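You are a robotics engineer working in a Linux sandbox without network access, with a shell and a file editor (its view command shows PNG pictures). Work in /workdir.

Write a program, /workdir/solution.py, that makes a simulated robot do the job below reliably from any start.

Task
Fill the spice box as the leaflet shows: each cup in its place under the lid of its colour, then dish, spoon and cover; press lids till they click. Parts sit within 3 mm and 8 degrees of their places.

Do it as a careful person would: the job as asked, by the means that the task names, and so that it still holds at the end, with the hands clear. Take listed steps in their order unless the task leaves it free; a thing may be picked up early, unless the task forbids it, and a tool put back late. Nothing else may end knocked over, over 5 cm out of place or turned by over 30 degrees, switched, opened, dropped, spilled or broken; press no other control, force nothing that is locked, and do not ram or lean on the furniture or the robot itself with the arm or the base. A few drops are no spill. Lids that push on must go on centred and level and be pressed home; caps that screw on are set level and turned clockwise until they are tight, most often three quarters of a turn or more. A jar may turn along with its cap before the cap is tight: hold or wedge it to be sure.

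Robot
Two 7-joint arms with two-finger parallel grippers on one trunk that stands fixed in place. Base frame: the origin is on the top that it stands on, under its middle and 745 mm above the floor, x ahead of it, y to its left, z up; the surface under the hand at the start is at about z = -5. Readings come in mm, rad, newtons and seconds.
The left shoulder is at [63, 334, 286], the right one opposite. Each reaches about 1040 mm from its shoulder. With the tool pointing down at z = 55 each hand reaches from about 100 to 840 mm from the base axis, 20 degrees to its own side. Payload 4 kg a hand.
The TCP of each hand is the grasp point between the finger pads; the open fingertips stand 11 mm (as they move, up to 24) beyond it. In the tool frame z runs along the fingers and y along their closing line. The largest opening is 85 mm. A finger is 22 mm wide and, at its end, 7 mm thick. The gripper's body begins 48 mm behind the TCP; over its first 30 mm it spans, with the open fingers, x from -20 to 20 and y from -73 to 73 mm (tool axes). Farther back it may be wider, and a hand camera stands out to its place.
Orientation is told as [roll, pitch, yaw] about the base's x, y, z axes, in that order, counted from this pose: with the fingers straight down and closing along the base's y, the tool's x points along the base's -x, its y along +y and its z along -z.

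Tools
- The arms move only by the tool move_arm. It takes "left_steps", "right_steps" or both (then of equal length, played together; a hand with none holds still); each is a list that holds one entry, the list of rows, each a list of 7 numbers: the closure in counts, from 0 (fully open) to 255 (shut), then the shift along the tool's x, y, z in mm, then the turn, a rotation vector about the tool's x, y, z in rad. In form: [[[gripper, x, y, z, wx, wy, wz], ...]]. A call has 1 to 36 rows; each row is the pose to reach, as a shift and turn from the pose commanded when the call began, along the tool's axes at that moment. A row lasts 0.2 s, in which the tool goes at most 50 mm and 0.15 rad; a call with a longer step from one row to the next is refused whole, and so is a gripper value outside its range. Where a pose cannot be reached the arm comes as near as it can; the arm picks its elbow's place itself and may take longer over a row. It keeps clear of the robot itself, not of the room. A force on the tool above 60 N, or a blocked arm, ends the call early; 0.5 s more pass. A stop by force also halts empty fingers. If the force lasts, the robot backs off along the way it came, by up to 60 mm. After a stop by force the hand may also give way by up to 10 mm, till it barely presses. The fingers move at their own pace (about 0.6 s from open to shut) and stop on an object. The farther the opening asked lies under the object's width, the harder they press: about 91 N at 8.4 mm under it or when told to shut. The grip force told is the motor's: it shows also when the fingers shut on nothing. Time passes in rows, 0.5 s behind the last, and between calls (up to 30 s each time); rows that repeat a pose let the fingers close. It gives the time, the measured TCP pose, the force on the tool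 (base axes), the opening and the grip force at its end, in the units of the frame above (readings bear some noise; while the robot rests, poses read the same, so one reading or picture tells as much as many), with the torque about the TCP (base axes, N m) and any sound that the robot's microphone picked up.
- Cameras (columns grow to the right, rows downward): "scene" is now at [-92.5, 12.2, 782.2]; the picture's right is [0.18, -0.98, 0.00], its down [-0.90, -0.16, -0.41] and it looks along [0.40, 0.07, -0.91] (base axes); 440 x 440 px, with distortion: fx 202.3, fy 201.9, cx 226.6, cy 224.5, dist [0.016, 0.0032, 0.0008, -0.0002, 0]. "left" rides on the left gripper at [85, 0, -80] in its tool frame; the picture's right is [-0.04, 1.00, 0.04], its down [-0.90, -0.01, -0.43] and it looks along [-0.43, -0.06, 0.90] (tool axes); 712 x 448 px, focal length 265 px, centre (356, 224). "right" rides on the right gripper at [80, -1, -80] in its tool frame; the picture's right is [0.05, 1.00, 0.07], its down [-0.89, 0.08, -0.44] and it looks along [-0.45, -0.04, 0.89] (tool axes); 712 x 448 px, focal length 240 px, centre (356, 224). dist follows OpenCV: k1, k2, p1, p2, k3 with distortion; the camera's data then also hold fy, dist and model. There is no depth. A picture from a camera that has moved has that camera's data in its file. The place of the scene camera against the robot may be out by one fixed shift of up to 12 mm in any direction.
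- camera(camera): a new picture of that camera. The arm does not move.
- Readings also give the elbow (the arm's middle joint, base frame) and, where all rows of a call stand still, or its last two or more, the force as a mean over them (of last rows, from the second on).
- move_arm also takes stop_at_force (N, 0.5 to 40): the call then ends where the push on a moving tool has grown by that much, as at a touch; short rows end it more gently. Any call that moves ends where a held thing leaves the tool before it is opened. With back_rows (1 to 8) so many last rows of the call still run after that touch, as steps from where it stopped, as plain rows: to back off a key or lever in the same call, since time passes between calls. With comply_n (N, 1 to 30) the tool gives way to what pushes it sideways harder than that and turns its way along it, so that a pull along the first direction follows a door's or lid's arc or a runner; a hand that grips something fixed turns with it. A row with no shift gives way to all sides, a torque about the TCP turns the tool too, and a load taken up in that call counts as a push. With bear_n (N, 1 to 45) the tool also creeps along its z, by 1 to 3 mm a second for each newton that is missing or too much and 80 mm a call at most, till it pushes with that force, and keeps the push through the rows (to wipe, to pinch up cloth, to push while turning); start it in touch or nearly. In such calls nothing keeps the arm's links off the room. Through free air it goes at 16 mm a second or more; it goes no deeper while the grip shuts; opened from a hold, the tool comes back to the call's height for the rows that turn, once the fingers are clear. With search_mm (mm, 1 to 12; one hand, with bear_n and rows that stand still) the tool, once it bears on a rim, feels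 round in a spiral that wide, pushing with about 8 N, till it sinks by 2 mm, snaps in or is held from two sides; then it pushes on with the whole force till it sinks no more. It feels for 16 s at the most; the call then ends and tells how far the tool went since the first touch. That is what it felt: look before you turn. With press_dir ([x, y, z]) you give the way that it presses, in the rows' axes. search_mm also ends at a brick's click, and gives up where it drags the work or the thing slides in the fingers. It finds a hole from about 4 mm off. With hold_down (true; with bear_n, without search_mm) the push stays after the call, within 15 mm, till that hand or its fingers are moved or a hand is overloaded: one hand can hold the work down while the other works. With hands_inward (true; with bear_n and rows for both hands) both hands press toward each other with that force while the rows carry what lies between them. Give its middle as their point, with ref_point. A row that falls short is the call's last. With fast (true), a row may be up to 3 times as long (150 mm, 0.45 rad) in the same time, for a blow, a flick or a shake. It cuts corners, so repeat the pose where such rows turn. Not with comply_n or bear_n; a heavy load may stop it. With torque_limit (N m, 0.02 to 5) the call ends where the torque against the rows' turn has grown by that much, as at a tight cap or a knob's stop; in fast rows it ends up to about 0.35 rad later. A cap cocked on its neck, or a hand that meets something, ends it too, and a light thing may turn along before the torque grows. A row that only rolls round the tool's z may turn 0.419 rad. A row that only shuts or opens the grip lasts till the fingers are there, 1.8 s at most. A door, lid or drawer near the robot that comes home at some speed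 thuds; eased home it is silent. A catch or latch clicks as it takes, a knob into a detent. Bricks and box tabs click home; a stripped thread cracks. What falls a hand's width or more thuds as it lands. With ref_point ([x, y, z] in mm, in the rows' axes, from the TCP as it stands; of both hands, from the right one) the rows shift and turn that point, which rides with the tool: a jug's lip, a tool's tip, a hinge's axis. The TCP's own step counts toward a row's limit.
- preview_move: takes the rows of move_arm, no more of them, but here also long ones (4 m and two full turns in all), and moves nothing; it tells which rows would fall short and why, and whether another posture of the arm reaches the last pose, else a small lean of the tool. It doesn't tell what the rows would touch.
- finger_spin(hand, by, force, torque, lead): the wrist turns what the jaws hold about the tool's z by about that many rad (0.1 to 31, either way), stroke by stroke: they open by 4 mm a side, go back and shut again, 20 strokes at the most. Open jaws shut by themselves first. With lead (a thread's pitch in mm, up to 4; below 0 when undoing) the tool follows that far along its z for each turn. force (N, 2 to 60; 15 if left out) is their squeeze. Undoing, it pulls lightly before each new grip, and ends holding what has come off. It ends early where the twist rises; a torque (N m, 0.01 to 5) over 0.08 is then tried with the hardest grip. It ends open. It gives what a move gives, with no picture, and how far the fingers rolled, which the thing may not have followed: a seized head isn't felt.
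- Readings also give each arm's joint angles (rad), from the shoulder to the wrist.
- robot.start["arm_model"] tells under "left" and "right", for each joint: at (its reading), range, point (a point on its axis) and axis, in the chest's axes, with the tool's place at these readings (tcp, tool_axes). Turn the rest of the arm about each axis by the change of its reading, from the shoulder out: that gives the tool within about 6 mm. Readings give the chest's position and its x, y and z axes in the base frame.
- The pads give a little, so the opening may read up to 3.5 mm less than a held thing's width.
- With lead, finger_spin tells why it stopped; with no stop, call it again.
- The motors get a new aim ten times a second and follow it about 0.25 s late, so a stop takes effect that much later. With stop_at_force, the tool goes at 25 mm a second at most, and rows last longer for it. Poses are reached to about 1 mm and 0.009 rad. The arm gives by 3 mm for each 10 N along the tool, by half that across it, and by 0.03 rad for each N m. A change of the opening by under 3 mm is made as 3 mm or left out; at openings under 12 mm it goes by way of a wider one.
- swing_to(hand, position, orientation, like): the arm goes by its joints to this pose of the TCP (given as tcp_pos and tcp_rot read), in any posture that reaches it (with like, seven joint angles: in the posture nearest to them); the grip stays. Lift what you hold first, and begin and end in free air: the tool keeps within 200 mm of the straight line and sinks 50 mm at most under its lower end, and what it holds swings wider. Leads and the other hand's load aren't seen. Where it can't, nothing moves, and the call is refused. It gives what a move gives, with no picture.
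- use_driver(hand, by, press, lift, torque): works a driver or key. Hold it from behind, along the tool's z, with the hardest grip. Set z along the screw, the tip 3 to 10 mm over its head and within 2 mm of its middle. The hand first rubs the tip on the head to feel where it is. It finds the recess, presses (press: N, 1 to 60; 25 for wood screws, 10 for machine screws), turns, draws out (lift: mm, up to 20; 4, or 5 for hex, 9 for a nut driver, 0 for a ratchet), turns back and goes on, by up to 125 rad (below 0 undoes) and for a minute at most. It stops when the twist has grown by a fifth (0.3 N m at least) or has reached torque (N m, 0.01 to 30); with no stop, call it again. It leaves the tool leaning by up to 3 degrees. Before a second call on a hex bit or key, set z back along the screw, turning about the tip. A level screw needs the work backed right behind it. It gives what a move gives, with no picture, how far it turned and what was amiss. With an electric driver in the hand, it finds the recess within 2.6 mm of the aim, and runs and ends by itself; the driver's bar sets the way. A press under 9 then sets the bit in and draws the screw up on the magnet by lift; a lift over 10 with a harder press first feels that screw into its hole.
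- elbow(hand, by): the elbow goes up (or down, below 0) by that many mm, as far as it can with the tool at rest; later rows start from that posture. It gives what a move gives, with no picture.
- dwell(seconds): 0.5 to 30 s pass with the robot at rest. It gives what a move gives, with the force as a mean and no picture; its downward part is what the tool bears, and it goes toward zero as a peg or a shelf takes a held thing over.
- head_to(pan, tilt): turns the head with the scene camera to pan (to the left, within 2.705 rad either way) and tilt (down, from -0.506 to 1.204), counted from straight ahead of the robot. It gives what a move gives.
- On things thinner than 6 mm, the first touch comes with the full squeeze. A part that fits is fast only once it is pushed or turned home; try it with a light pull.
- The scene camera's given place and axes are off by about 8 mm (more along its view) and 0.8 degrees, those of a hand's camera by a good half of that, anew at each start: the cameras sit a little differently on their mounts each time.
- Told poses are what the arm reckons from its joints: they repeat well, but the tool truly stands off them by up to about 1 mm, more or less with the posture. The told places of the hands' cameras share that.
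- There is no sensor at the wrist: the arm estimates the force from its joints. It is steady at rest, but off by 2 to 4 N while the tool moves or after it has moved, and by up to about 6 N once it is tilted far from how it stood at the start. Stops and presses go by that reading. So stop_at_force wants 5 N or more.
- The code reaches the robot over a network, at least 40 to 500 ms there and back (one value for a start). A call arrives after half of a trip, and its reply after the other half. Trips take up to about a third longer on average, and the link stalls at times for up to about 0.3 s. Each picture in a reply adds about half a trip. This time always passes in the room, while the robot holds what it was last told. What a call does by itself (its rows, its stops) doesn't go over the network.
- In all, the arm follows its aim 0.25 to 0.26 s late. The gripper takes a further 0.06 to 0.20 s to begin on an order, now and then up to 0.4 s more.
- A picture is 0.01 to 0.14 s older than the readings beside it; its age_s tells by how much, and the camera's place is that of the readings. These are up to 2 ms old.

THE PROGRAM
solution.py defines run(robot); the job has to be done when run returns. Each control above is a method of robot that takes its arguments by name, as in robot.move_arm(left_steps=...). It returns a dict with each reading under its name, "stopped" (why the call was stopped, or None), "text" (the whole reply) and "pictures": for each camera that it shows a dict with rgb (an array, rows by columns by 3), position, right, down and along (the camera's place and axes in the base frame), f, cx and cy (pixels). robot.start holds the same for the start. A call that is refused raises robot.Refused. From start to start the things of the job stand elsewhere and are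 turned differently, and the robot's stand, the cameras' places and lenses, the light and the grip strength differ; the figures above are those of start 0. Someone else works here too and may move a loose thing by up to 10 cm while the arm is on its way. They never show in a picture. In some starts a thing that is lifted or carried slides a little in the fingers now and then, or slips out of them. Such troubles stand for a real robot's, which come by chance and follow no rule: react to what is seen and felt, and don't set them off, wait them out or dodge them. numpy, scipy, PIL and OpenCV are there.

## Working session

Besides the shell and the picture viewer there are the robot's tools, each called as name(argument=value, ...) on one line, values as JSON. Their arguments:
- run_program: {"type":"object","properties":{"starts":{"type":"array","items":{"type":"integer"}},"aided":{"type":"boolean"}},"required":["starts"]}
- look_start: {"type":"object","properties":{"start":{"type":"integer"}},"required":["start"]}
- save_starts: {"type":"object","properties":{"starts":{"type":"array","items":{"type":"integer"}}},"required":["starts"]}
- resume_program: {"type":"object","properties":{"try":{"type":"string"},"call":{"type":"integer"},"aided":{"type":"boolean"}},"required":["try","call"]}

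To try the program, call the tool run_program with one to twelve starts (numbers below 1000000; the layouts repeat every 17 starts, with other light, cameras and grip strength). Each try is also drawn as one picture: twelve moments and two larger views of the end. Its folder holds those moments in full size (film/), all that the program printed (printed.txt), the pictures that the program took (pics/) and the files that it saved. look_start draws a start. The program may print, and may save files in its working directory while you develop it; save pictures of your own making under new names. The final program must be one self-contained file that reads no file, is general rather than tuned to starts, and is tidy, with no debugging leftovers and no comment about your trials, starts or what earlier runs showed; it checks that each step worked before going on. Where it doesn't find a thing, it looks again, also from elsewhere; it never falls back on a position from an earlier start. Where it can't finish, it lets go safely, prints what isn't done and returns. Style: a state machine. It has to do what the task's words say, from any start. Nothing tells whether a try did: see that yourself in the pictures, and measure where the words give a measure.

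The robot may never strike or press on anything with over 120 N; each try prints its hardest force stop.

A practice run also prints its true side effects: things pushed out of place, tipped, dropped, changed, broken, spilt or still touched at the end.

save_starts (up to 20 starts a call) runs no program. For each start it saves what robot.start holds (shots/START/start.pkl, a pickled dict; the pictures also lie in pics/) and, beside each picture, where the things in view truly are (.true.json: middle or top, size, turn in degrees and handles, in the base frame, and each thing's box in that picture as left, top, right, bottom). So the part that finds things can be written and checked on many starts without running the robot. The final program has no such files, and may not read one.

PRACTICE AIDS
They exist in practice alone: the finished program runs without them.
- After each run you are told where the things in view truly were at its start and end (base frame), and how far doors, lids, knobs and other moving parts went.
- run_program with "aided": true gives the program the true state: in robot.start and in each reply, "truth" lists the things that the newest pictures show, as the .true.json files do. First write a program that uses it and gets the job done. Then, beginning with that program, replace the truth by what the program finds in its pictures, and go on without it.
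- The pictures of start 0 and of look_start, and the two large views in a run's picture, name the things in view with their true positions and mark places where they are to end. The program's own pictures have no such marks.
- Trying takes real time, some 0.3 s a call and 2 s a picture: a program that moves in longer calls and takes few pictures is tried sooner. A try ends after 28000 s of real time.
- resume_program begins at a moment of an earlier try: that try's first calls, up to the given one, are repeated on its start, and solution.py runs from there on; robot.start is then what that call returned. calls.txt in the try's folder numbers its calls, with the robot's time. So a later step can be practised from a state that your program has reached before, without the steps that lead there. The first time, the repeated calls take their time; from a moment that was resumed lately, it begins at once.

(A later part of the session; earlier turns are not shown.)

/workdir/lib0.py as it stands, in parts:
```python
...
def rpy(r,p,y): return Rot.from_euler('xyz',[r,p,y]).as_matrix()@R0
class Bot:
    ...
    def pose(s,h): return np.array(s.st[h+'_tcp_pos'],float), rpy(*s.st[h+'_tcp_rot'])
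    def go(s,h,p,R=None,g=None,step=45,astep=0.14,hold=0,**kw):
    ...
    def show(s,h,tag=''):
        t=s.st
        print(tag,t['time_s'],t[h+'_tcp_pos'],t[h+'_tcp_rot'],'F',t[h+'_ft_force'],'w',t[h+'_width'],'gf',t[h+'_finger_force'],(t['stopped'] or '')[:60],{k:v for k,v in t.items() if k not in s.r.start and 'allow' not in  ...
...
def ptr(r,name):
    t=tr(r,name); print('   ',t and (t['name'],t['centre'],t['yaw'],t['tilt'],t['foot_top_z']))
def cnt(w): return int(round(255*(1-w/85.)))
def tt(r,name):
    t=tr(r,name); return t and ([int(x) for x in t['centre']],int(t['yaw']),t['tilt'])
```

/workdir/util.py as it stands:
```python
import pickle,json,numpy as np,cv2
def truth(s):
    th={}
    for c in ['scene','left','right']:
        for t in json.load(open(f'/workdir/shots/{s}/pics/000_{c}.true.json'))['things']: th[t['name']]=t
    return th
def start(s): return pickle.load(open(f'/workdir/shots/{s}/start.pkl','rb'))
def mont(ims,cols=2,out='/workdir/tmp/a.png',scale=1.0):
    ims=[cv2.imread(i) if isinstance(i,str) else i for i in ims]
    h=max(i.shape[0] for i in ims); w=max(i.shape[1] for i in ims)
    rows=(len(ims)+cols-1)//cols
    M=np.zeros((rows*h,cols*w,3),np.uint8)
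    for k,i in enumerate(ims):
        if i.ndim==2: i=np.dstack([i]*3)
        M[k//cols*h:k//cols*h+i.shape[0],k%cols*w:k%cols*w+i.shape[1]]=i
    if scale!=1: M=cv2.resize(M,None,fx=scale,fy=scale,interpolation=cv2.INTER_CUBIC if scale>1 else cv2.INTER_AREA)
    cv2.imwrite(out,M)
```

run_program(starts=[0,17], aided=true)

```text
start 0: the program ran to its end; ended at 70 s after 52 calls; force stops 0; side effects: the hand isn't clear of spice cup ginger; picture: runs/008_start0/film.png
truly, at the start (base frame, mm): spice tin middle [398.0, 21.0, 35.0], turned -91.0 degrees; yellow turmeric cup middle [165.0, 290.0, 11.0], turned -86.0 degrees; red chilli cup middle [426.0, 461.0, 17.0], turned 118.0 degrees; green coriander cup middle [117.0, 193.0, 11.0], turned -115.0 degrees; white ginger cup middle [498.0, 371.0, 18.0], turned -107.0 degrees; blue mustard cup middle [255.0, 152.0, 18.0], turned -2.0 degrees; orange cumin cup middle [368.0, 372.0, 18.0], turned -27.0 degrees; black pepper cup middle [253.0, 405.0, 18.0], turned 49.0 degrees; inner dish middle [423.0, 242.0, 11.0], turned -28.0 degrees; brass spice spoon middle [266.0, 64.0, 8.0], turned -93.0 degrees; yellow cup lid middle [311.0, -324.0, 12.0], turned 177.0 degrees; red cup lid middle [554.0, -286.0, 4.0], turned 50.0 degrees; green cup lid middle [175.0, -98.0, 9.0], turned 85.0 degrees; white cup lid middle [100.0, -203.0, 4.0], turned 148.0 degrees; blue cup lid middle [199.0, -292.0, 12.0], turned -107.0 degrees; orange cup lid middle [379.0, -283.0, 12.0], turned -77.0 degrees
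truly, at the end (base frame, mm): spice tin middle [398.0, 21.0, 35.0], turned -91.0 degrees; yellow turmeric cup middle [165.0, 290.0, 11.0], turned -86.0 degrees; red chilli cup middle [426.0, 461.0, 17.0], turned 118.0 degrees; green coriander cup middle [117.0, 193.0, 11.0], turned -115.0 degrees; white ginger cup middle [486.0, 384.0, 18.0], turned -116.0 degrees; blue mustard cup middle [255.0, 152.0, 18.0], turned -2.0 degrees; orange cumin cup middle [368.0, 372.0, 18.0], turned -27.0 degrees; black pepper cup middle [253.0, 405.0, 18.0], turned 49.0 degrees; inner dish middle [423.0, 242.0, 11.0], turned -28.0 degrees; brass spice spoon middle [266.0, 64.0, 8.0], turned -93.0 degrees; yellow cup lid middle [311.0, -324.0, 12.0], turned 177.0 degrees; red cup lid middle [554.0, -286.0, 4.0], turned 50.0 degrees; green cup lid middle [175.0, -98.0, 9.0], turned 85.0 degrees; white cup lid middle [100.0, -203.0, 4.0], turned 148.0 degrees; blue cup lid middle [199.0, -292.0, 12.0], turned -107.0 degrees; orange cup lid middle [379.0, -283.0, 12.0], turned -77.0 degrees
w21 n1 [498.0, 371.0] 20.8 ([498, 371, 18], -106, 0) up [487.2, 371.3, 66.4] ([487, 371, 32], -107, 0) dn ([499, 371, 18], -107, 0) rel 12.9 ([498, 371, 18], -107, 0)
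w23 n1 [498.0, 371.0] 22.4 ([497, 371, 18], -107, 0) up [487.9, 370.1, 66.4] ([488, 370, 32], -107, 0) dn ([498, 371, 18], -107, 0) rel 12.5 ([498, 368, 19], -107, 0)
w25 n1 [497.0, 368.0] 24.4 ([496, 369, 18], -109, 0) up [487.4, 367.6, 66.5] ([487, 367, 33], -109, 1) dn ([497, 368, 18], -109, 0) rel 14.5 ([497, 366, 18], -109, 0)
w27 n1 [496.0, 366.0] 28.1 ([496, 366, 18], -111, 0) up [485.7, 365.3, 66.6] ([485, 365, 33], -111, 0) dn ([496, 367, 18], -111, 0) rel 13.9 ([496, 366, 18], -111, 0)
w27 n4 [496.0, 366.0] 25.1 ([495, 365, 18], -113, 0) up [486.3, 366.8, 66.1] ([482, 372, 18], -116, 0) dn ([488, 373, 18], -116, 0) rel 13.5 ([488, 376, 18], -119, 1)
w30 n5 [485.0, 377.0] 30.4 ([481, 379, 18], -117, 0) up [473.4, 377.6, 61.6] ([481, 379, 18], -117, 0) dn ([490, 379, 18], -117, 0) rel 14.5 ([491, 383, 19], -116, 1)
pinch 59.4 [486.6, 362.8, 51.6] [0.0, 0.002, -0.002] F [0.5, 0.7, -0.3] w 5.3 gf 28.5  
([486, 383, 19], -115, 0)
 60.2 [477.0, 363.0, 67.0] [0.0, 0.0, -0.002] F [-0.3, -0.9, 0.3] w 5.3 gf 29.1  
([476, 383, 34], -115, 0)
([487, 384, 19], -114, 0)
 62.8 [486.7, 363.2, 52.1] [0.0, 0.002, 0.007] F [1.2, -0.5, 0.5] w 9.9 gf 0.0  
([486, 384, 18], -114, 0)
([486, 384, 18], -114, 0)
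pinch 65.8 [486.8, 363.0, 51.4] [-0.005, -0.007, -0.002] F [-0.1, -0.7, 0.1] w 5.3 gf 88.0  
([486, 383, 19], -116, 0)
 66.6 [477.4, 363.0, 67.4] [0.0, 0.002, -0.002] F [0.7, -0.2, -1.5] w 5.3 gf 87.5  
([477, 384, 34], -116, 1)
([486, 384, 19], -116, 1)
 69.4 [486.3, 363.3, 51.8] [0.0, 0.002, 0.007] F [-0.1, 0.0, 0.4] w 9.9 gf 0.2  
([486, 384, 18], -116, 0)
([486, 384, 18], -116, 0)

start 17: the program ran to its end; ended at 52 s after 52 calls; force stops 0; side effects: the hand isn't clear of spice cup ginger; picture: runs/008_start17/film.png
truly, at the start (base frame, mm): spice tin middle [398.0, 21.0, 35.0], turned -91.0 degrees; yellow turmeric cup middle [165.0, 290.0, 11.0], turned -86.0 degrees; red chilli cup middle [426.0, 461.0, 17.0], turned 118.0 degrees; green coriander cup middle [117.0, 193.0, 11.0], turned -115.0 degrees; white ginger cup middle [498.0, 371.0, 18.0], turned -107.0 degrees; blue mustard cup middle [255.0, 152.0, 18.0], turned -2.0 degrees; orange cumin cup middle [368.0, 372.0, 18.0], turned -27.0 degrees; black pepper cup middle [253.0, 405.0, 18.0], turned 49.0 degrees; inner dish middle [423.0, 242.0, 11.0], turned -28.0 degrees; brass spice spoon middle [266.0, 64.0, 8.0], turned -93.0 degrees; yellow cup lid middle [311.0, -324.0, 12.0], turned 177.0 degrees; red cup lid middle [554.0, -286.0, 4.0], turned 50.0 degrees; green cup lid middle [175.0, -98.0, 9.0], turned 85.0 degrees; white cup lid middle [100.0, -203.0, 4.0], turned 148.0 degrees; blue cup lid middle [199.0, -292.0, 12.0], turned -107.0 degrees; orange cup lid middle [379.0, -283.0, 12.0], turned -77.0 degrees
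truly, at the end (base frame, mm): spice tin middle [398.0, 21.0, 35.0], turned -91.0 degrees; yellow turmeric cup middle [165.0, 290.0, 11.0], turned -86.0 degrees; red chilli cup middle [426.0, 461.0, 17.0], turned 118.0 degrees; green coriander cup middle [117.0, 193.0, 11.0], turned -115.0 degrees; white ginger cup middle [500.0, 374.0, 18.0], turned -104.0 degrees; blue mustard cup middle [255.0, 152.0, 18.0], turned -2.0 degrees; orange cumin cup middle [368.0, 372.0, 18.0], turned -27.0 degrees; black pepper cup middle [253.0, 405.0, 18.0], turned 49.0 degrees; inner dish middle [423.0, 242.0, 11.0], turned -28.0 degrees; brass spice spoon middle [266.0, 64.0, 8.0], turned -93.0 degrees; yellow cup lid middle [311.0, -324.0, 12.0], turned 177.0 degrees; red cup lid middle [554.0, -286.0, 4.0], turned 50.0 degrees; green cup lid middle [175.0, -98.0, 9.0], turned 85.0 degrees; white cup lid middle [100.0, -203.0, 4.0], turned 148.0 degrees; blue cup lid middle [199.0, -292.0, 12.0], turned -107.0 degrees; orange cup lid middle [379.0, -283.0, 12.0], turned -77.0 degrees
w21 n1 [498.0, 371.0] 21.2 ([498, 371, 18], -106, 0) up [488.6, 370.9, 67.1] ([489, 371, 34], -106, 0) dn ([498, 371, 18], -106, 0) rel 15.2 ([498, 371, 18], -106, 0)
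w23 n1 [498.0, 371.0] 23.1 ([498, 371, 18], -104, 0) up [487.6, 371.8, 66.3] ([488, 372, 33], -104, 0) dn ([499, 371, 19], -104, 0) rel 14.0 ([499, 374, 18], -104, 0)
w25 n1 [498.0, 373.0] 25.2 ([499, 373, 18], -105, 0) up [487.8, 373.0, 66.6] ([488, 373, 33], -105, 0) dn ([498, 374, 19], -106, 0) rel 15.2 ([498, 375, 18], -105, 0)
w27 n1 [498.0, 375.0] 27.6 ([498, 375, 19], -104, 0) up [487.7, 374.9, 66.3] ([488, 375, 33], -104, 0) dn ([498, 375, 19], -104, 0) rel 14.4 ([498, 376, 18], -104, 0)
w27 n4 [498.0, 376.0] 27.6 ([497, 376, 18], -104, 0) up [488.0, 376.7, 66.6] ([488, 376, 33], -104, 0) dn ([499, 375, 18], -104, 0) rel 14.4 ([499, 375, 18], -104, 0)
w30 n5 [499.0, 375.0] 30.8 ([500, 374, 18], -103, 0) up [489.0, 374.8, 66.7] ([490, 375, 33], -103, 0) dn ([500, 376, 18], -103, 0) rel 14.4 ([500, 376, 18], -103, 0)
pinch 41.7 [499.7, 354.3, 52.7] [0.0, -0.004, 0.0] F [2.0, -0.7, 1.5] w 5.2 gf 76.7  
([500, 374, 19], -104, 0)
 42.5 [490.5, 355.0, 67.2] [-0.002, 0.002, 0.002] F [1.4, 0.7, -0.7] w 5.2 gf 85.8  
([491, 375, 33], -104, 0)
([500, 375, 19], -104, 0)
 44.7 [500.1, 355.3, 51.2] [0.0, 0.004, 0.002] F [1.4, 0.1, 1.2] w 10.0 gf 0.1  
([500, 375, 18], -104, 0)
([500, 375, 18], -104, 0)
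pinch 47.7 [499.9, 355.0, 51.9] [0.0, -0.004, 0.0] F [2.4, -1.5, 3.4] w 5.2 gf 86.7  
([500, 375, 18], -104, 0)
 48.5 [491.0, 355.1, 67.1] [-0.001, 0.004, 0.002] F [3.7, -0.9, -0.9] w 5.2 gf 85.7  
([491, 375, 34], -104, 0)
([500, 374, 19], -105, 0)
 50.9 [499.8, 353.9, 51.9] [0.003, 0.002, -0.005] F [1.9, -0.1, -0.8] w 10.0 gf 0.0  
([500, 374, 18], -104, 0)
([500, 374, 18], -104, 0)
```

```bash
cd /workdir; ls runs; cut -c1-220 runs/008_start*/printed.txt runs/009_start*/printed.txt; stat -c '%y %n' runs/00[89]*/{solution.py,calls.txt}
```

```text
002_start1
003_start0
005_start0
006_start0
007_start0
008_start0
008_start17
w21 n1 [498.0, 371.0] 20.8 ([498, 371, 18], -106, 0) up [487.2, 371.3, 66.4] ([487, 371, 32], -107, 0) dn ([499, 371, 18], -107, 0) rel 12.9 ([498, 371, 18], -107, 0)
w23 n1 [498.0, 371.0] 22.4 ([497, 371, 18], -107, 0) up [487.9, 370.1, 66.4] ([488, 370, 32], -107, 0) dn ([498, 371, 18], -107, 0) rel 12.5 ([498, 368, 19], -107, 0)
w25 n1 [497.0, 368.0] 24.4 ([496, 369, 18], -109, 0) up [487.4, 367.6, 66.5] ([487, 367, 33], -109, 1) dn ([497, 368, 18], -109, 0) rel 14.5 ([497, 366, 18], -109, 0)
w27 n1 [496.0, 366.0] 28.1 ([496, 366, 18], -111, 0) up [485.7, 365.3, 66.6] ([485, 365, 33], -111, 0) dn ([496, 367, 18], -111, 0) rel 13.9 ([496, 366, 18], -111, 0)
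w27 n4 [496.0, 366.0] 25.1 ([495, 365, 18], -113, 0) up [486.3, 366.8, 66.1] ([482, 372, 18], -116, 0) dn ([488, 373, 18], -116, 0) rel 13.5 ([488, 376, 18], -119, 1)
w30 n5 [485.0, 377.0] 30.4 ([481, 379, 18], -117, 0) up [473.4, 377.6, 61.6] ([481, 379, 18], -117, 0) dn ([490, 379, 18], -117, 0) rel 14.5 ([491, 383, 19], -116, 1)
pinch 59.4 [486.6, 362.8, 51.6] [0.0, 0.002, -0.002] F [0.5, 0.7, -0.3] w 5.3 gf 28.5  
([486, 383, 19], -115, 0)
 60.2 [477.0, 363.0, 67.0] [0.0, 0.0, -0.002] F [-0.3, -0.9, 0.3] w 5.3 gf 29.1  
([476, 383, 34], -115, 0)
([487, 384, 19], -114, 0)
 62.8 [486.7, 363.2, 52.1] [0.0, 0.002, 0.007] F [1.2, -0.5, 0.5] w 9.9 gf 0.0  
([486, 384, 18], -114, 0)
([486, 384, 18], -114, 0)
pinch 65.8 [486.8, 363.0, 51.4] [-0.005, -0.007, -0.002] F [-0.1, -0.7, 0.1] w 5.3 gf 88.0  
([486, 383, 19], -116, 0)
 66.6 [477.4, 363.0, 67.4] [0.0, 0.002, -0.002] F [0.7, -0.2, -1.5] w 5.3 gf 87.5  
([477, 384, 34], -116, 1)
([486, 384, 19], -116, 1)
 69.4 [486.3, 363.3, 51.8] [0.0, 0.002, 0.007] F [-0.1, 0.0, 0.4] w 9.9 gf 0.2  
([486, 384, 18], -116, 0)
([486, 384, 18], -116, 0)
w21 n1 [498.0, 371.0] 21.2 ([498, 371, 18], -106, 0) up [488.6, 370.9, 67.1] ([489, 371, 34], -106, 0) dn ([498, 371, 18], -106, 0) rel 15.2 ([498, 371, 18], -106, 0)
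w23 n1 [498.0, 371.0] 23.1 ([498, 371, 18], -104, 0) up [487.6, 371.8, 66.3] ([488, 372, 33], -104, 0) dn ([499, 371, 19], -104, 0) rel 14.0 ([499, 374, 18], -104, 0)
w25 n1 [498.0, 373.0] 25.2 ([499, 373, 18], -105, 0) up [487.8, 373.0, 66.6] ([488, 373, 33], -105, 0) dn ([498, 374, 19], -106, 0) rel 15.2 ([498, 375, 18], -105, 0)
w27 n1 [498.0, 375.0] 27.6 ([498, 375, 19], -104, 0) up [487.7, 374.9, 66.3] ([488, 375, 33], -104, 0) dn ([498, 375, 19], -104, 0) rel 14.4 ([498, 376, 18], -104, 0)
w27 n4 [498.0, 376.0] 27.6 ([497, 376, 18], -104, 0) up [488.0, 376.7, 66.6] ([488, 376, 33], -104, 0) dn ([499, 375, 18], -104, 0) rel 14.4 ([499, 375, 18], -104, 0)
w30 n5 [499.0, 375.0] 30.8 ([500, 374, 18], -103, 0) up [489.0, 374.8, 66.7] ([490, 375, 33], -103, 0) dn ([500, 376, 18], -103, 0) rel 14.4 ([500, 376, 18], -103, 0)
pinch 41.7 [499.7, 354.3, 52.7] [0.0, -0.004, 0.0] F [2.0, -0.7, 1.5] w 5.2 gf 76.7  
([500, 374, 19], -104, 0)
 42.5 [490.5, 355.0, 67.2] [-0.002, 0.002, 0.002] F [1.4, 0.7, -0.7] w 5.2 gf 85.8  
([491, 375, 33], -104, 0)
([500, 375, 19], -104, 0)
 44.7 [500.1, 355.3, 51.2] [0.0, 0.004, 0.002] F [1.4, 0.1, 1.2] w 10.0 gf 0.1  
([500, 375, 18], -104, 0)
([500, 375, 18], -104, 0)
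pinch 47.7 [499.9, 355.0, 51.9] [0.0, -0.004, 0.0] F [2.4, -1.5, 3.4] w 5.2 gf 86.7  
([500, 375, 18], -104, 0)
 48.5 [491.0, 355.1, 67.1] [-0.001, 0.004, 0.002] F [3.7, -0.9, -0.9] w 5.2 gf 85.7  
([491, 375, 34], -104, 0)
([500, 374, 19], -105, 0)
 50.9 [499.8, 353.9, 51.9] [0.003, 0.002, -0.005] F [1.9, -0.1, -0.8] w 10.0 gf 0.0  
([500, 374, 18], -104, 0)
([500, 374, 18], -104, 0)
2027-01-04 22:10:46.934080384 +0000 runs/008_start0/solution.py
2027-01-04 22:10:46.856892589 +0000 runs/008_start17/solution.py
1970-01-01 00:00:00.000000000 +0000 runs/008_start0/calls.txt
1970-01-01 00:00:00.000000000 +0000 runs/008_start17/calls.txtcut: 'runs/009_start*/printed.txt': No such file or directory
```

```bash
cd /workdir; tail -8 runs/007_start0/calls.txt; cat lib0.py > solution.py; cat >> solution.py <<'EOF'
def run(robot):
    b=Bot(robot)
    L,Rr='left','right'
    b.g[L]=255
    def lid(p,q,name,yaw=0):
        R=rpy(0,0,yaw); N=(name,'lid')
        b.go(Rr,[*p,130],R,g=cnt(24)); b.go(Rr,[*p,55],R); robot.camera(camera=Rr)
        b.go(Rr,[*p,25],R,step=1.5,stop_at_force=5); b.show(Rr,'disc')
        z=b.pose(Rr)[0][2]
        b.go(Rr,[*p,z+1.5],R)
        b.go(Rr,None,g=cnt(9)); b.show(Rr,'grip')
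        b.go(Rr,[*p,125],R,step=20); b.go(Rr,[*q,125],R); b.go(Rr,[*q,85],R)
        r=robot.camera(camera=Rr); ptr(r,N)
        b.go(Rr,[*q,50],R,step=1.5,stop_at_force=5); b.show(Rr,'touch'); ptr(b.st,N)
        for k in range(8):
            b.st=robot.move_arm(right_steps=[[[b.g[Rr],0,0,1.5,0,0,0]]]); b.show(Rr,('press',tt(b.st,N)))
        b.go(Rr,None,g=cnt(22)); b.show(Rr,'open')
        b.go(Rr,[*q,130],R,step=20)
        r=robot.camera(camera=Rr); ptr(r,N)
    lid((379,-283),(400,22),'orange',-2.0)
    lid((311,-324),(418+2,66),'yellow',-1.87)
    b.go(Rr,[387,-255,130])
    R=rpy(0,0,-1.57); N=('inner','dish'); p=(423,242); q=(404,20)
    b.go(L,[*p,55],R); robot.camera(camera=L)
    b.go(L,[*p,25],R,step=1.5,stop_at_force=5); b.show(L,'post top')
    b.go(L,[*p,50],R,g=cnt(24),hold=2)
    b.go(L,[*p,20],R,step=1.5,stop_at_force=5); b.show(L,'dish floor')
    z=b.pose(L)[0][2]; b.go(L,[*p,z+1.5],R); b.go(L,None,g=255); b.show(L,'grip')
    b.go(L,[*p,125],R,step=20); b.go(L,[*q,125],R); r=robot.camera(camera=L); ptr(r,N)
    b.go(L,[*q,100],R); b.go(L,[*q,60],R,step=1.5,stop_at_force=6); b.show(L,'dish in'); ptr(b.st,N)
    for k in range(3):
        b.st=robot.move_arm(left_steps=[[[255,0,0,2,0,0,0]]]); b.show(L,('press',tt(b.st,N)))
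    b.go(L,None,g=cnt(24)); b.go(L,[*q,140],R); r=robot.camera(camera=L); ptr(r,N)
    N=('brass','spoon'); p=(266,66); R=rpy(0,0,np.radians(-93))
    b.go(L,[*p,140],R,g=255); b.go(L,[*p,50],R); robot.camera(camera=L)
    b.go(L,[*p,20],R,step=1.5,stop_at_force=5); b.show(L,'handle top')
    b.go(L,[*p,45],R,g=cnt(24),hold=2); b.go(L,[*p,27.5],R,step=5); b.go(L,None,g=255); b.show(L,'grip'); ptr(b.st,N)
    b.go(L,[*p,125],R,step=20); r=robot.camera(camera=L); ptr(r,N)
    q2=(404-1.3,20-25.5)
    b.go(L,[*q2,125],R); b.go(L,[*q2,105],R); r=robot.camera(camera=L); ptr(r,N)
    b.go(L,[*q2,65],R,step=1.5,stop_at_force=6); b.show(L,'spoon in'); ptr(b.st,N); robot.camera(camera=L)
    b.go(L,None,g=cnt(24)); b.go(L,[*q2,140],R); r=robot.camera(camera=L); ptr(r,N)
    b.go(L,[400,300,160],R)
    N=('spice','cover'); p=(387,-155); R=rpy(0,0,-1.87)
    b.go(Rr,[*p,130],R,g=255); b.go(Rr,[*p,70],R); robot.camera(camera=Rr)
    b.go(Rr,[*p,30],R,step=1.5,stop_at_force=5); b.show(Rr,'knob top')
    b.go(Rr,[*p,60],R,g=cnt(36),hold=2); b.go(Rr,[*p,20],R,step=1.5,stop_at_force=5); b.show(Rr,'cover top')
    z=b.pose(Rr)[0][2]; b.go(Rr,[*p,z+1.5],R); b.go(Rr,None,g=255); b.show(Rr,'grip')
    b.go(Rr,[*p,135],R,step=20); b.go(Rr,[*q,135],R); r=robot.camera(camera=Rr); ptr(r,N)
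    b.go(Rr,[*q,115],R); b.go(Rr,[*q,75],R,step=1.5,stop_at_force=6); b.show(Rr,'cover on'); ptr(b.st,N)
    for k in range(8):
        b.st=robot.move_arm(right_steps=[[[b.g[Rr],0,0,1.5,0,0,0]]]); b.show(Rr,('press',tt(b.st,N)))
    b.go(Rr,None,g=cnt(40)); b.go(Rr,[*q,180],R); r=robot.camera(camera=Rr); ptr(r,N)
EOF
```

```text
38 56.5 s camera
39 58.2 s move_arm
40 59.6 s move_arm
41 59.7 s camera
42 61.3 s move_arm
43 64.5 s move_arm
44 65.3 s move_arm
45 65.4 s camera
```

resume_program(try="007_start0", call=42, aided=true)

```text
start 0: the program ran to its end; ended at 203 s after 105 calls; force stops 0; side effects: none; picture: runs/009_start0/film.png
truly, at the start (base frame, mm): spice tin middle [398.0, 21.0, 35.0], turned -91.0 degrees; yellow turmeric cup middle [165.0, 290.0, 11.0], turned -86.0 degrees; red chilli cup middle [426.0, 461.0, 17.0], turned 118.0 degrees; green coriander cup middle [117.0, 193.0, 11.0], turned -115.0 degrees; white ginger cup middle [498.0, 371.0, 18.0], turned -107.0 degrees; blue mustard cup middle [255.0, 152.0, 18.0], turned -2.0 degrees; orange cumin cup middle [368.0, 372.0, 18.0], turned -27.0 degrees; black pepper cup middle [253.0, 405.0, 18.0], turned 49.0 degrees; inner dish middle [423.0, 242.0, 11.0], turned -28.0 degrees; brass spice spoon middle [266.0, 64.0, 8.0], turned -93.0 degrees; yellow cup lid middle [311.0, -324.0, 12.0], turned 177.0 degrees; red cup lid middle [554.0, -286.0, 4.0], turned 50.0 degrees; green cup lid middle [175.0, -98.0, 9.0], turned 85.0 degrees; white cup lid middle [100.0, -203.0, 4.0], turned 148.0 degrees; blue cup lid middle [199.0, -292.0, 12.0], turned -107.0 degrees; orange cup lid middle [379.0, -283.0, 12.0], turned -77.0 degrees
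truly, at the end (base frame, mm): spice tin middle [405.0, 21.0, 35.0], turned -91.0 degrees; yellow turmeric cup middle [165.0, 290.0, 11.0], turned -86.0 degrees; red chilli cup middle [426.0, 461.0, 17.0], turned 118.0 degrees; green coriander cup middle [117.0, 193.0, 11.0], turned -115.0 degrees; black pepper cup middle [253.0, 405.0, 18.0], turned 49.0 degrees; inner dish middle [404.0, 21.0, 62.0], turned -29.0 degrees; brass spice spoon middle [403.0, -7.0, 62.0], turned -93.0 degrees; red cup lid middle [554.0, -286.0, 4.0], turned 50.0 degrees; green cup lid middle [175.0, -98.0, 9.0], turned 85.0 degrees; white cup lid middle [100.0, -203.0, 4.0], turned 148.0 degrees; blue cup lid middle [199.0, -292.0, 12.0], turned -107.0 degrees; black cup lid middle [264.0, -34.0, 12.0], turned -11.0 degrees; spice tin cover middle [405.0, 21.0, 74.0], turned -69.0 degrees; spice box board middle [355.0, 38.0, -1.0], turned -95.0 degrees; spice box leaflet middle [625.0, 28.0, 128.0], turned -95.0 degrees
8] w 11.2 gf 90.5  
('press', ([404, 21, 62], -29, 0)) 143.6 [404.2, 20.4, 82.4] [0.002, -0.005, -1.572] F [-1.7, 1.1, 9.0] w 11.2 gf 91.0  
('press', ([404, 20, 62], -29, 0)) 144.4 [404.3, 20.4, 82.4] [0.002, -0.005, -1.571] F [-2.6, 2.0, 13.2] w 11.2 gf 90.3  
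    ('inner dish', [404.0, 20.0, 62.0], -29.0, 0, [54.0, 70.0])
handle top 154.6 [265.5, 65.4, 30.1] [-0.001, 0.003, -1.619] F [-0.2, -0.2, 1.0] w 0.0 gf 80.2 stopped in row 16 (left hand): the force on the tool changed 
grip 158.4 [266.5, 66.3, 27.2] [-0.002, 0.004, -1.621] F [0.5, -0.6, 0.4] w 7.3 gf 90.6  
    ('brass spice spoon', [266.0, 64.0, 8.0], -93.0, 0, [3.0, 12.0])
    ('brass spice spoon', [265.0, 64.0, 106.0], -93.0, 0, [101.0, 110.0])
    ('brass spice spoon', [402.0, -7.0, 86.0], -93.0, 0, [81.0, 91.0])
spoon in 167.0 [402.9, -5.7, 81.9] [-0.004, 0.002, -1.623] F [-0.9, 0.3, 0.5] w 7.3 gf 90.7 stopped in row 19 (left hand): the force on the tool changed 
    ('brass spice spoon', [402.0, -8.0, 62.0], -93.0, 0, [58.0, 67.0])
    ('brass spice spoon', [402.0, -8.0, 62.0], -93.0, 0, [58.0, 67.0])
knob top 177.3 [387.3, -155.1, 54.1] [0.004, 0.002, -1.875] F [-1.1, -1.7, 0.5] w 0.0 gf 72.8 stopped in row 14 (right hand): the force on the tool change 
cover top 182.5 [387.1, -154.3, 38.1] [0.002, 0.0, -1.866] F [-1.3, 0.2, 1.3] w 36.0 gf 0.3 stopped in row 17 (right hand): the force on the tool change 
grip 184.5 [387.0, -155.3, 39.6] [0.002, 0.0, -1.875] F [-2.1, 0.1, 0.2] w 22.4 gf 90.6  
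    None
cover on 192.8 [404.7, 20.3, 98.5] [0.004, 0.0, -1.875] F [-3.2, -0.5, 1.5] w 22.4 gf 90.8 stopped in row 15 (right hand): the force on the tool change 
    None
('press', None) 193.6 [404.2, 20.2, 98.5] [0.004, 0.002, -1.87] F [-2.3, 0.0, 3.2] w 22.4 gf 90.6  
('press', None) 194.4 [404.3, 20.3, 98.4] [0.004, 0.002, -1.868] F [-3.8, -1.0, 7.3] w 22.4 gf 90.9  
('press', None) 195.2 [404.6, 20.4, 98.4] [0.004, 0.002, -1.868] F [-4.1, -1.3, 9.2] w 22.4 gf 90.9  
('press', None) 196.0 [404.6, 20.5, 98.3] [0.004, 0.002, -1.868] F [-3.2, -1.6, 10.8] w 22.4 gf 91.1  
('press', None) 196.8 [404.6, 20.6, 98.3] [0.004, 0.002, -1.868] F [-4.0, -2.2, 14.7] w 22.4 gf 91.2  
('press', None) 197.6 [404.7, 20.7, 98.2] [0.005, 0.002, -1.868] F [-4.3, -2.9, 16.5] w 22.4 gf 90.5  
('press', None) 198.4 [404.8, 20.3, 97.2] [0.004, 0.003, -1.868] F [-5.1, -2.9, 18.3] w 22.4 gf 90.1  {'heard': 'snap'}
('press', None) 199.2 [404.9, 20.4, 97.2] [0.004, 0.003, -1.868] F [-5.1, -4.0, 19.9] w 22.4 gf 91.0  
    None
```

```bash
cd /workdir; ls runs; cut -c1-200 runs/009*/printed.txt | sed 's/stopped in row.*changed/STOP/'
```

```text
002_start1
003_start0
005_start0
006_start0
007_start0
008_start0
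008_start17
009_start0
disc 70.1 [379.3, -283.1, 33.9] [0.0, 0.002, -1.998] F [0.0, -0.2, 1.4] w 23.8 gf 0.2 stopped in row 17 (right hand): the force on the tool change 
grip 71.9 [379.4, -283.0, 35.1] [0.005, -0.005, -1.999] F [-0.2, 0.0, 0.8] w 13.9 gf 29.6  
    ('orange cup lid', [400.0, 22.0, 61.0], -77.0, 0, [52.0, 71.0])
touch 80.5 [399.9, 22.2, 67.1] [-0.001, -0.002, -2.002] F [-0.5, -2.4, 1.4] w 13.9 gf 35.5 stopped in row 16 (right hand): the force on the tool change 
    ('orange cup lid', [400.0, 22.0, 44.0], -77.0, 0, [34.0, 54.0])
('press', ([400, 22, 44], -77, 0)) 81.2 [400.1, 22.3, 67.0] [-0.001, -0.002, -2.002] F [-0.2, -2.4, 2.9] w 13.9 gf 34.9  
('press', ([400, 23, 44], -77, 0)) 82.1 [399.9, 22.5, 66.9] [0.001, 0.0, -2.002] F [-0.2, -2.8, 6.3] w 13.9 gf 35.3  
('press', ([400, 23, 44], -77, 0)) 82.9 [400.3, 22.6, 66.8] [-0.002, 0.0, -2.0] F [-1.3, -2.4, 8.4] w 13.9 gf 36.1  
('press', ([400, 23, 43], -77, 0)) 83.7 [400.6, 22.5, 66.6] [0.0, 0.002, -2.0] F [-1.2, -2.9, 11.5] w 13.9 gf 35.7  
('press', ([400, 23, 43], -77, 0)) 84.5 [400.4, 22.4, 65.6] [0.0, 0.002, -2.0] F [-1.7, -3.6, 11.9] w 13.9 gf 35.8  {'heard': 'snap'}
('press', ([400, 23, 42], -77, 0)) 85.3 [400.6, 22.6, 65.5] [0.0, 0.002, -2.0] F [-2.3, -4.0, 15.6] w 13.9 gf 35.5  
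('press', ([401, 23, 42], -77, 0)) 86.1 [400.9, 22.9, 65.5] [0.0, 0.003, -2.0] F [-2.7, -4.5, 17.4] w 13.9 gf 35.3  
('press', ([401, 24, 42], -77, 0)) 86.9 [401.1, 23.2, 65.6] [0.002, 0.005, -2.002] F [-1.8, -4.5, 19.0] w 13.9 gf 35.5  
open 88.3 [400.6, 22.8, 65.7] [0.0, 0.004, -2.002] F [-1.1, -2.5, 0.3] w 22.4 gf 0.3  
    ('orange cup lid', [401.0, 23.0, 43.0], -77.0, 0, [33.0, 52.0])
disc 97.1 [311.8, -323.7, 34.2] [-0.002, -0.002, -1.869] F [-2.5, -1.3, 2.2] w 22.4 gf 0.0 stopped in row 16 (right hand): the force on the tool change 
grip 99.6 [310.3, -323.9, 35.0] [0.007, 0.003, -1.869] F [-2.5, -1.5, 1.5] w 13.5 gf 35.3  
    ('yellow cup lid', [420.0, 67.0, 62.0], 177.0, 0, [52.0, 71.0])
touch 110.0 [420.0, 66.3, 67.4] [0.0, 0.0, -1.876] F [-1.6, -0.5, 1.8] w 13.5 gf 35.9 stopped in row 16 (right hand): the force on the tool change 
    ('yellow cup lid', [420.0, 66.0, 44.0], 177.0, 0, [34.0, 53.0])
('press', ([420, 67, 44], 177, 0)) 110.7 [420.2, 66.5, 67.3] [0.0, 0.0, -1.876] F [-1.5, -0.6, 3.2] w 13.5 gf 35.8  
('press', ([420, 67, 44], 177, 0)) 111.5 [420.1, 66.6, 67.1] [0.002, 0.002, -1.878] F [-1.1, -1.1, 6.3] w 13.5 gf 34.8  
('press', ([420, 67, 44], 177, 0)) 112.4 [420.3, 66.6, 67.0] [0.0, 0.002, -1.876] F [-2.2, -0.6, 8.1] w 13.5 gf 35.8  
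('press', ([420, 67, 43], 177, 0)) 113.2 [420.3, 66.9, 66.7] [0.002, 0.002, -1.878] F [-1.9, -2.2, 11.4] w 13.5 gf 35.2  
('press', ([420, 67, 43], 177, 0)) 114.0 [420.5, 67.0, 66.6] [0.002, 0.003, -1.876] F [-2.4, -1.7, 12.9] w 13.5 gf 35.4  
('press', ([420, 67, 43], 177, 0)) 114.8 [420.4, 67.0, 65.7] [0.002, 0.003, -1.876] F [-2.7, -1.7, 13.6] w 13.5 gf 36.0  {'heard': 'snap'}
('press', ([421, 67, 42], 177, 0)) 115.6 [420.7, 67.3, 65.6] [0.002, 0.003, -1.876] F [-3.3, -2.1, 16.8] w 13.5 gf 35.7  
('press', ([421, 68, 42], 177, 0)) 116.4 [420.8, 67.5, 65.6] [0.004, 0.005, -1.878] F [-2.4, -2.3, 17.9] w 13.5 gf 35.2  
open 117.8 [420.5, 67.2, 65.6] [0.004, 0.003, -1.878] F [-1.2, -0.3, 0.5] w 22.4 gf 0.1  
    ('yellow cup lid', [421.0, 68.0, 43.0], 177.0, 0, [33.0, 52.0])
post top 126.5 [423.3, 241.5, 41.8] [0.002, 0.002, -1.567] F [0.0, -0.3, 0.9] w 0.0 gf 72.2 STOP 
dish floor 131.6 [422.9, 242.1, 30.3] [0.0, 0.002, -1.576] F [1.3, 0.4, 0.6] w 24.1 gf 0.0 STOP 
grip 133.6 [422.8, 242.2, 31.1] [0.002, -0.007, -1.567] F [0.4, 0.2, -0.5] w 11.2 gf 90.5  
    ('inner dish', [404.0, 21.0, 104.0], -28.0, 0, [96.0, 113.0])
dish in 142.0 [404.2, 20.5, 82.4] [0.002, -0.005, -1.572] F [0.2, -0.5, 0.3] w 11.2 gf 90.4 STOP 
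    ('inner dish', [404.0, 21.0, 62.0], -29.0, 0, [54.0, 70.0])
('press', ([404, 21, 62], -29, 0)) 142.8 [404.2, 20.5, 82.4] [0.002, -0.005, -1.572] F [-0.7, 0.3, 4.8] w 11.2 gf 90.5  
('press', ([404, 21, 62], -29, 0)) 143.6 [404.2, 20.4, 82.4] [0.002, -0.005, -1.572] F [-1.7, 1.1, 9.0] w 11.2 gf 91.0  
('press', ([404, 20, 62], -29, 0)) 144.4 [404.3, 20.4, 82.4] [0.002, -0.005, -1.571] F [-2.6, 2.0, 13.2] w 11.2 gf 90.3  
    ('inner dish', [404.0, 20.0, 62.0], -29.0, 0, [54.0, 70.0])
handle top 154.6 [265.5, 65.4, 30.1] [-0.001, 0.003, -1.619] F [-0.2, -0.2, 1.0] w 0.0 gf 80.2 STOP 
grip 158.4 [266.5, 66.3, 27.2] [-0.002, 0.004, -1.621] F [0.5, -0.6, 0.4] w 7.3 gf 90.6  
    ('brass spice spoon', [266.0, 64.0, 8.0], -93.0, 0, [3.0, 12.0])
    ('brass spice spoon', [265.0, 64.0, 106.0], -93.0, 0, [101.0, 110.0])
    ('brass spice spoon', [402.0, -7.0, 86.0], -93.0, 0, [81.0, 91.0])
spoon in 167.0 [402.9, -5.7, 81.9] [-0.004, 0.002, -1.623] F [-0.9, 0.3, 0.5] w 7.3 gf 90.7 STOP 
    ('brass spice spoon', [402.0, -8.0, 62.0], -93.0, 0, [58.0, 67.0])
    ('brass spice spoon', [402.0, -8.0, 62.0], -93.0, 0, [58.0, 67.0])
knob top 177.3 [387.3, -155.1, 54.1] [0.004, 0.002, -1.875] F [-1.1, -1.7, 0.5] w 0.0 gf 72.8 stopped in row 14 (right hand): the force on the tool change 
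cover top 182.5 [387.1, -154.3, 38.1] [0.002, 0.0, -1.866] F [-1.3, 0.2, 1.3] w 36.0 gf 0.3 stopped in row 17 (right hand): the force on the tool change 
grip 184.5 [387.0, -155.3, 39.6] [0.002, 0.0, -1.875] F [-2.1, 0.1, 0.2] w 22.4 gf 90.6  
    None
cover on 192.8 [404.7, 20.3, 98.5] [0.004, 0.0, -1.875] F [-3.2, -0.5, 1.5] w 22.4 gf 90.8 stopped in row 15 (right hand): the force on the tool change 
    None
('press', None) 193.6 [404.2, 20.2, 98.5] [0.004, 0.002, -1.87] F [-2.3, 0.0, 3.2] w 22.4 gf 90.6  
('press', None) 194.4 [404.3, 20.3, 98.4] [0.004, 0.002, -1.868] F [-3.8, -1.0, 7.3] w 22.4 gf 90.9  
('press', None) 195.2 [404.6, 20.4, 98.4] [0.004, 0.002, -1.868] F [-4.1, -1.3, 9.2] w 22.4 gf 90.9  
('press', None) 196.0 [404.6, 20.5, 98.3] [0.004, 0.002, -1.868] F [-3.2, -1.6, 10.8] w 22.4 gf 91.1  
('press', None) 196.8 [404.6, 20.6, 98.3] [0.004, 0.002, -1.868] F [-4.0, -2.2, 14.7] w 22.4 gf 91.2  
('press', None) 197.6 [404.7, 20.7, 98.2] [0.005, 0.002, -1.868] F [-4.3, -2.9, 16.5] w 22.4 gf 90.5  
('press', None) 198.4 [404.8, 20.3, 97.2] [0.004, 0.003, -1.868] F [-5.1, -2.9, 18.3] w 22.4 gf 90.1  {'heard': 'snap'}
('press', None) 199.2 [404.9, 20.4, 97.2] [0.004, 0.003, -1.868] F [-5.1, -4.0, 19.9] w 22.4 gf 91.0  
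    None
```

```bash
cd /workdir; python3 -c "
from util import *
import glob
f=sorted(glob.glob('runs/009_start0/pics/*.png'))
print([x[-13:] for x in f])
f=f[-17:]
mont([cv2.imread(f[i])[60:400,156:556] for i in (0,1,5,6,7,8,9,11,13,14,15,16)],3,scale=1.3)
"
```

```text
['057_right.png', '066_right.png', '080_right.png', '084_right.png', '093_right.png', '107_right.png', '/111_left.png', '/120_left.png', '/129_left.png', '/133_left.png', '/140_left.png', '/143_left.png', '/145_left.png', '/149_left.png', '153_right.png', '163_right.png', '177_right.png']
```

View /workdir/tmp/a.png

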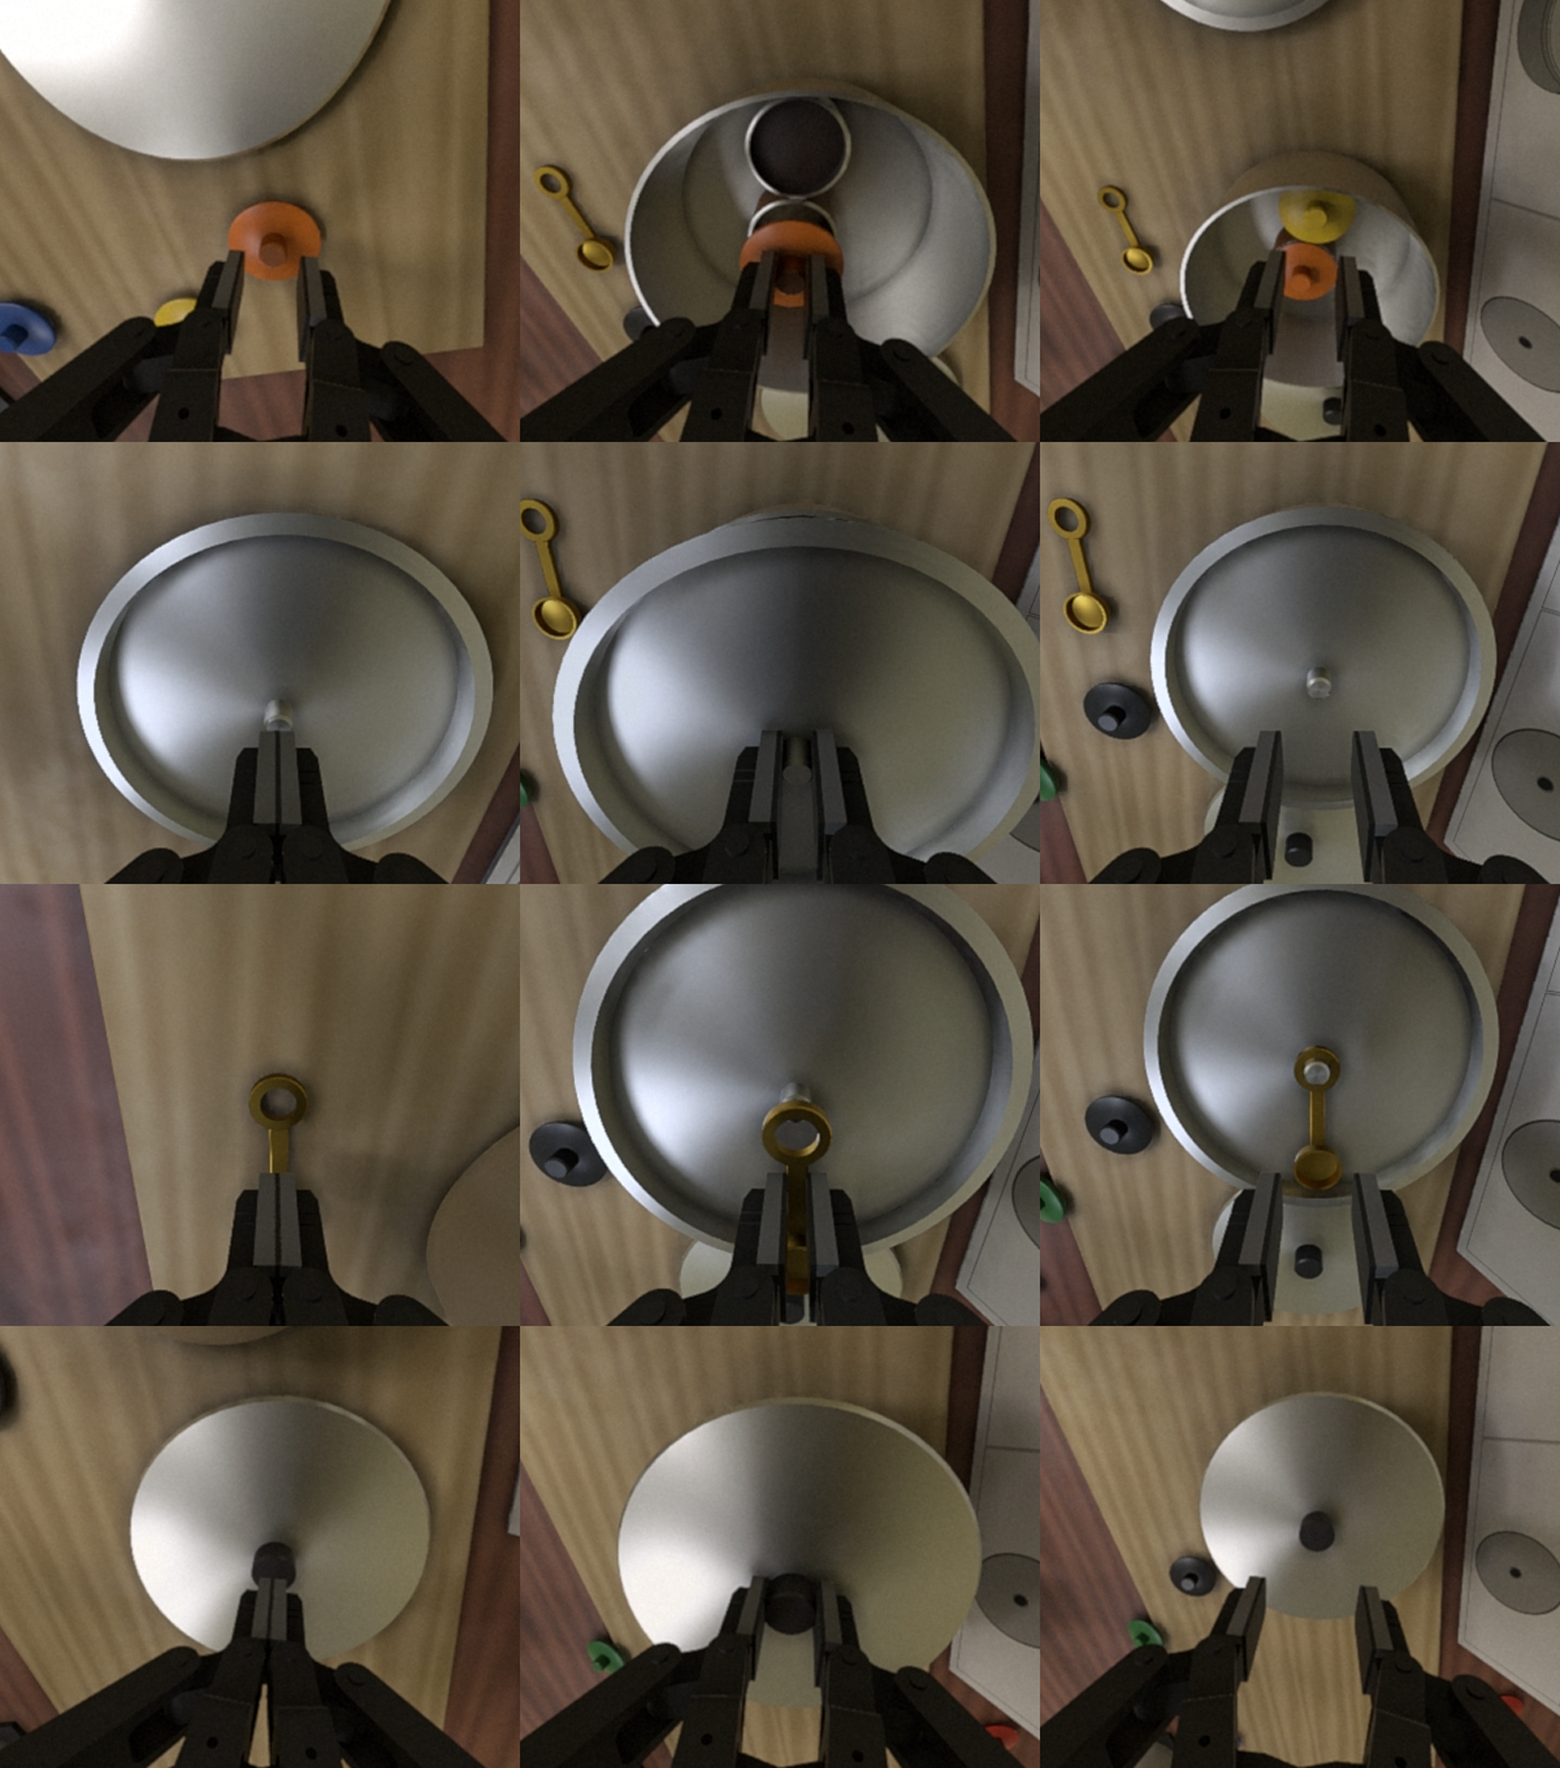

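```bash
cd /workdir; cat lib0.py > solution.py; cat >> solution.py <<'EOF'
def run(robot):
    b=Bot(robot)
    T={t['name']:t for t in robot.start['truth']}
    def up(r):
        for t in r['truth']: T[t['name']]=t
    robot.head_to(pan=0,tilt=-0.5); up(robot.camera(camera='scene'))
    b.go('left',b.pose('left')[0]+[-50,0,100],rpy(0,-1.2,0)); up(robot.camera(camera='left'))
    pickle.dump(T,open('truth.pkl','wb'))
    print(len(T))
EOF
```

```text
(no output)
```

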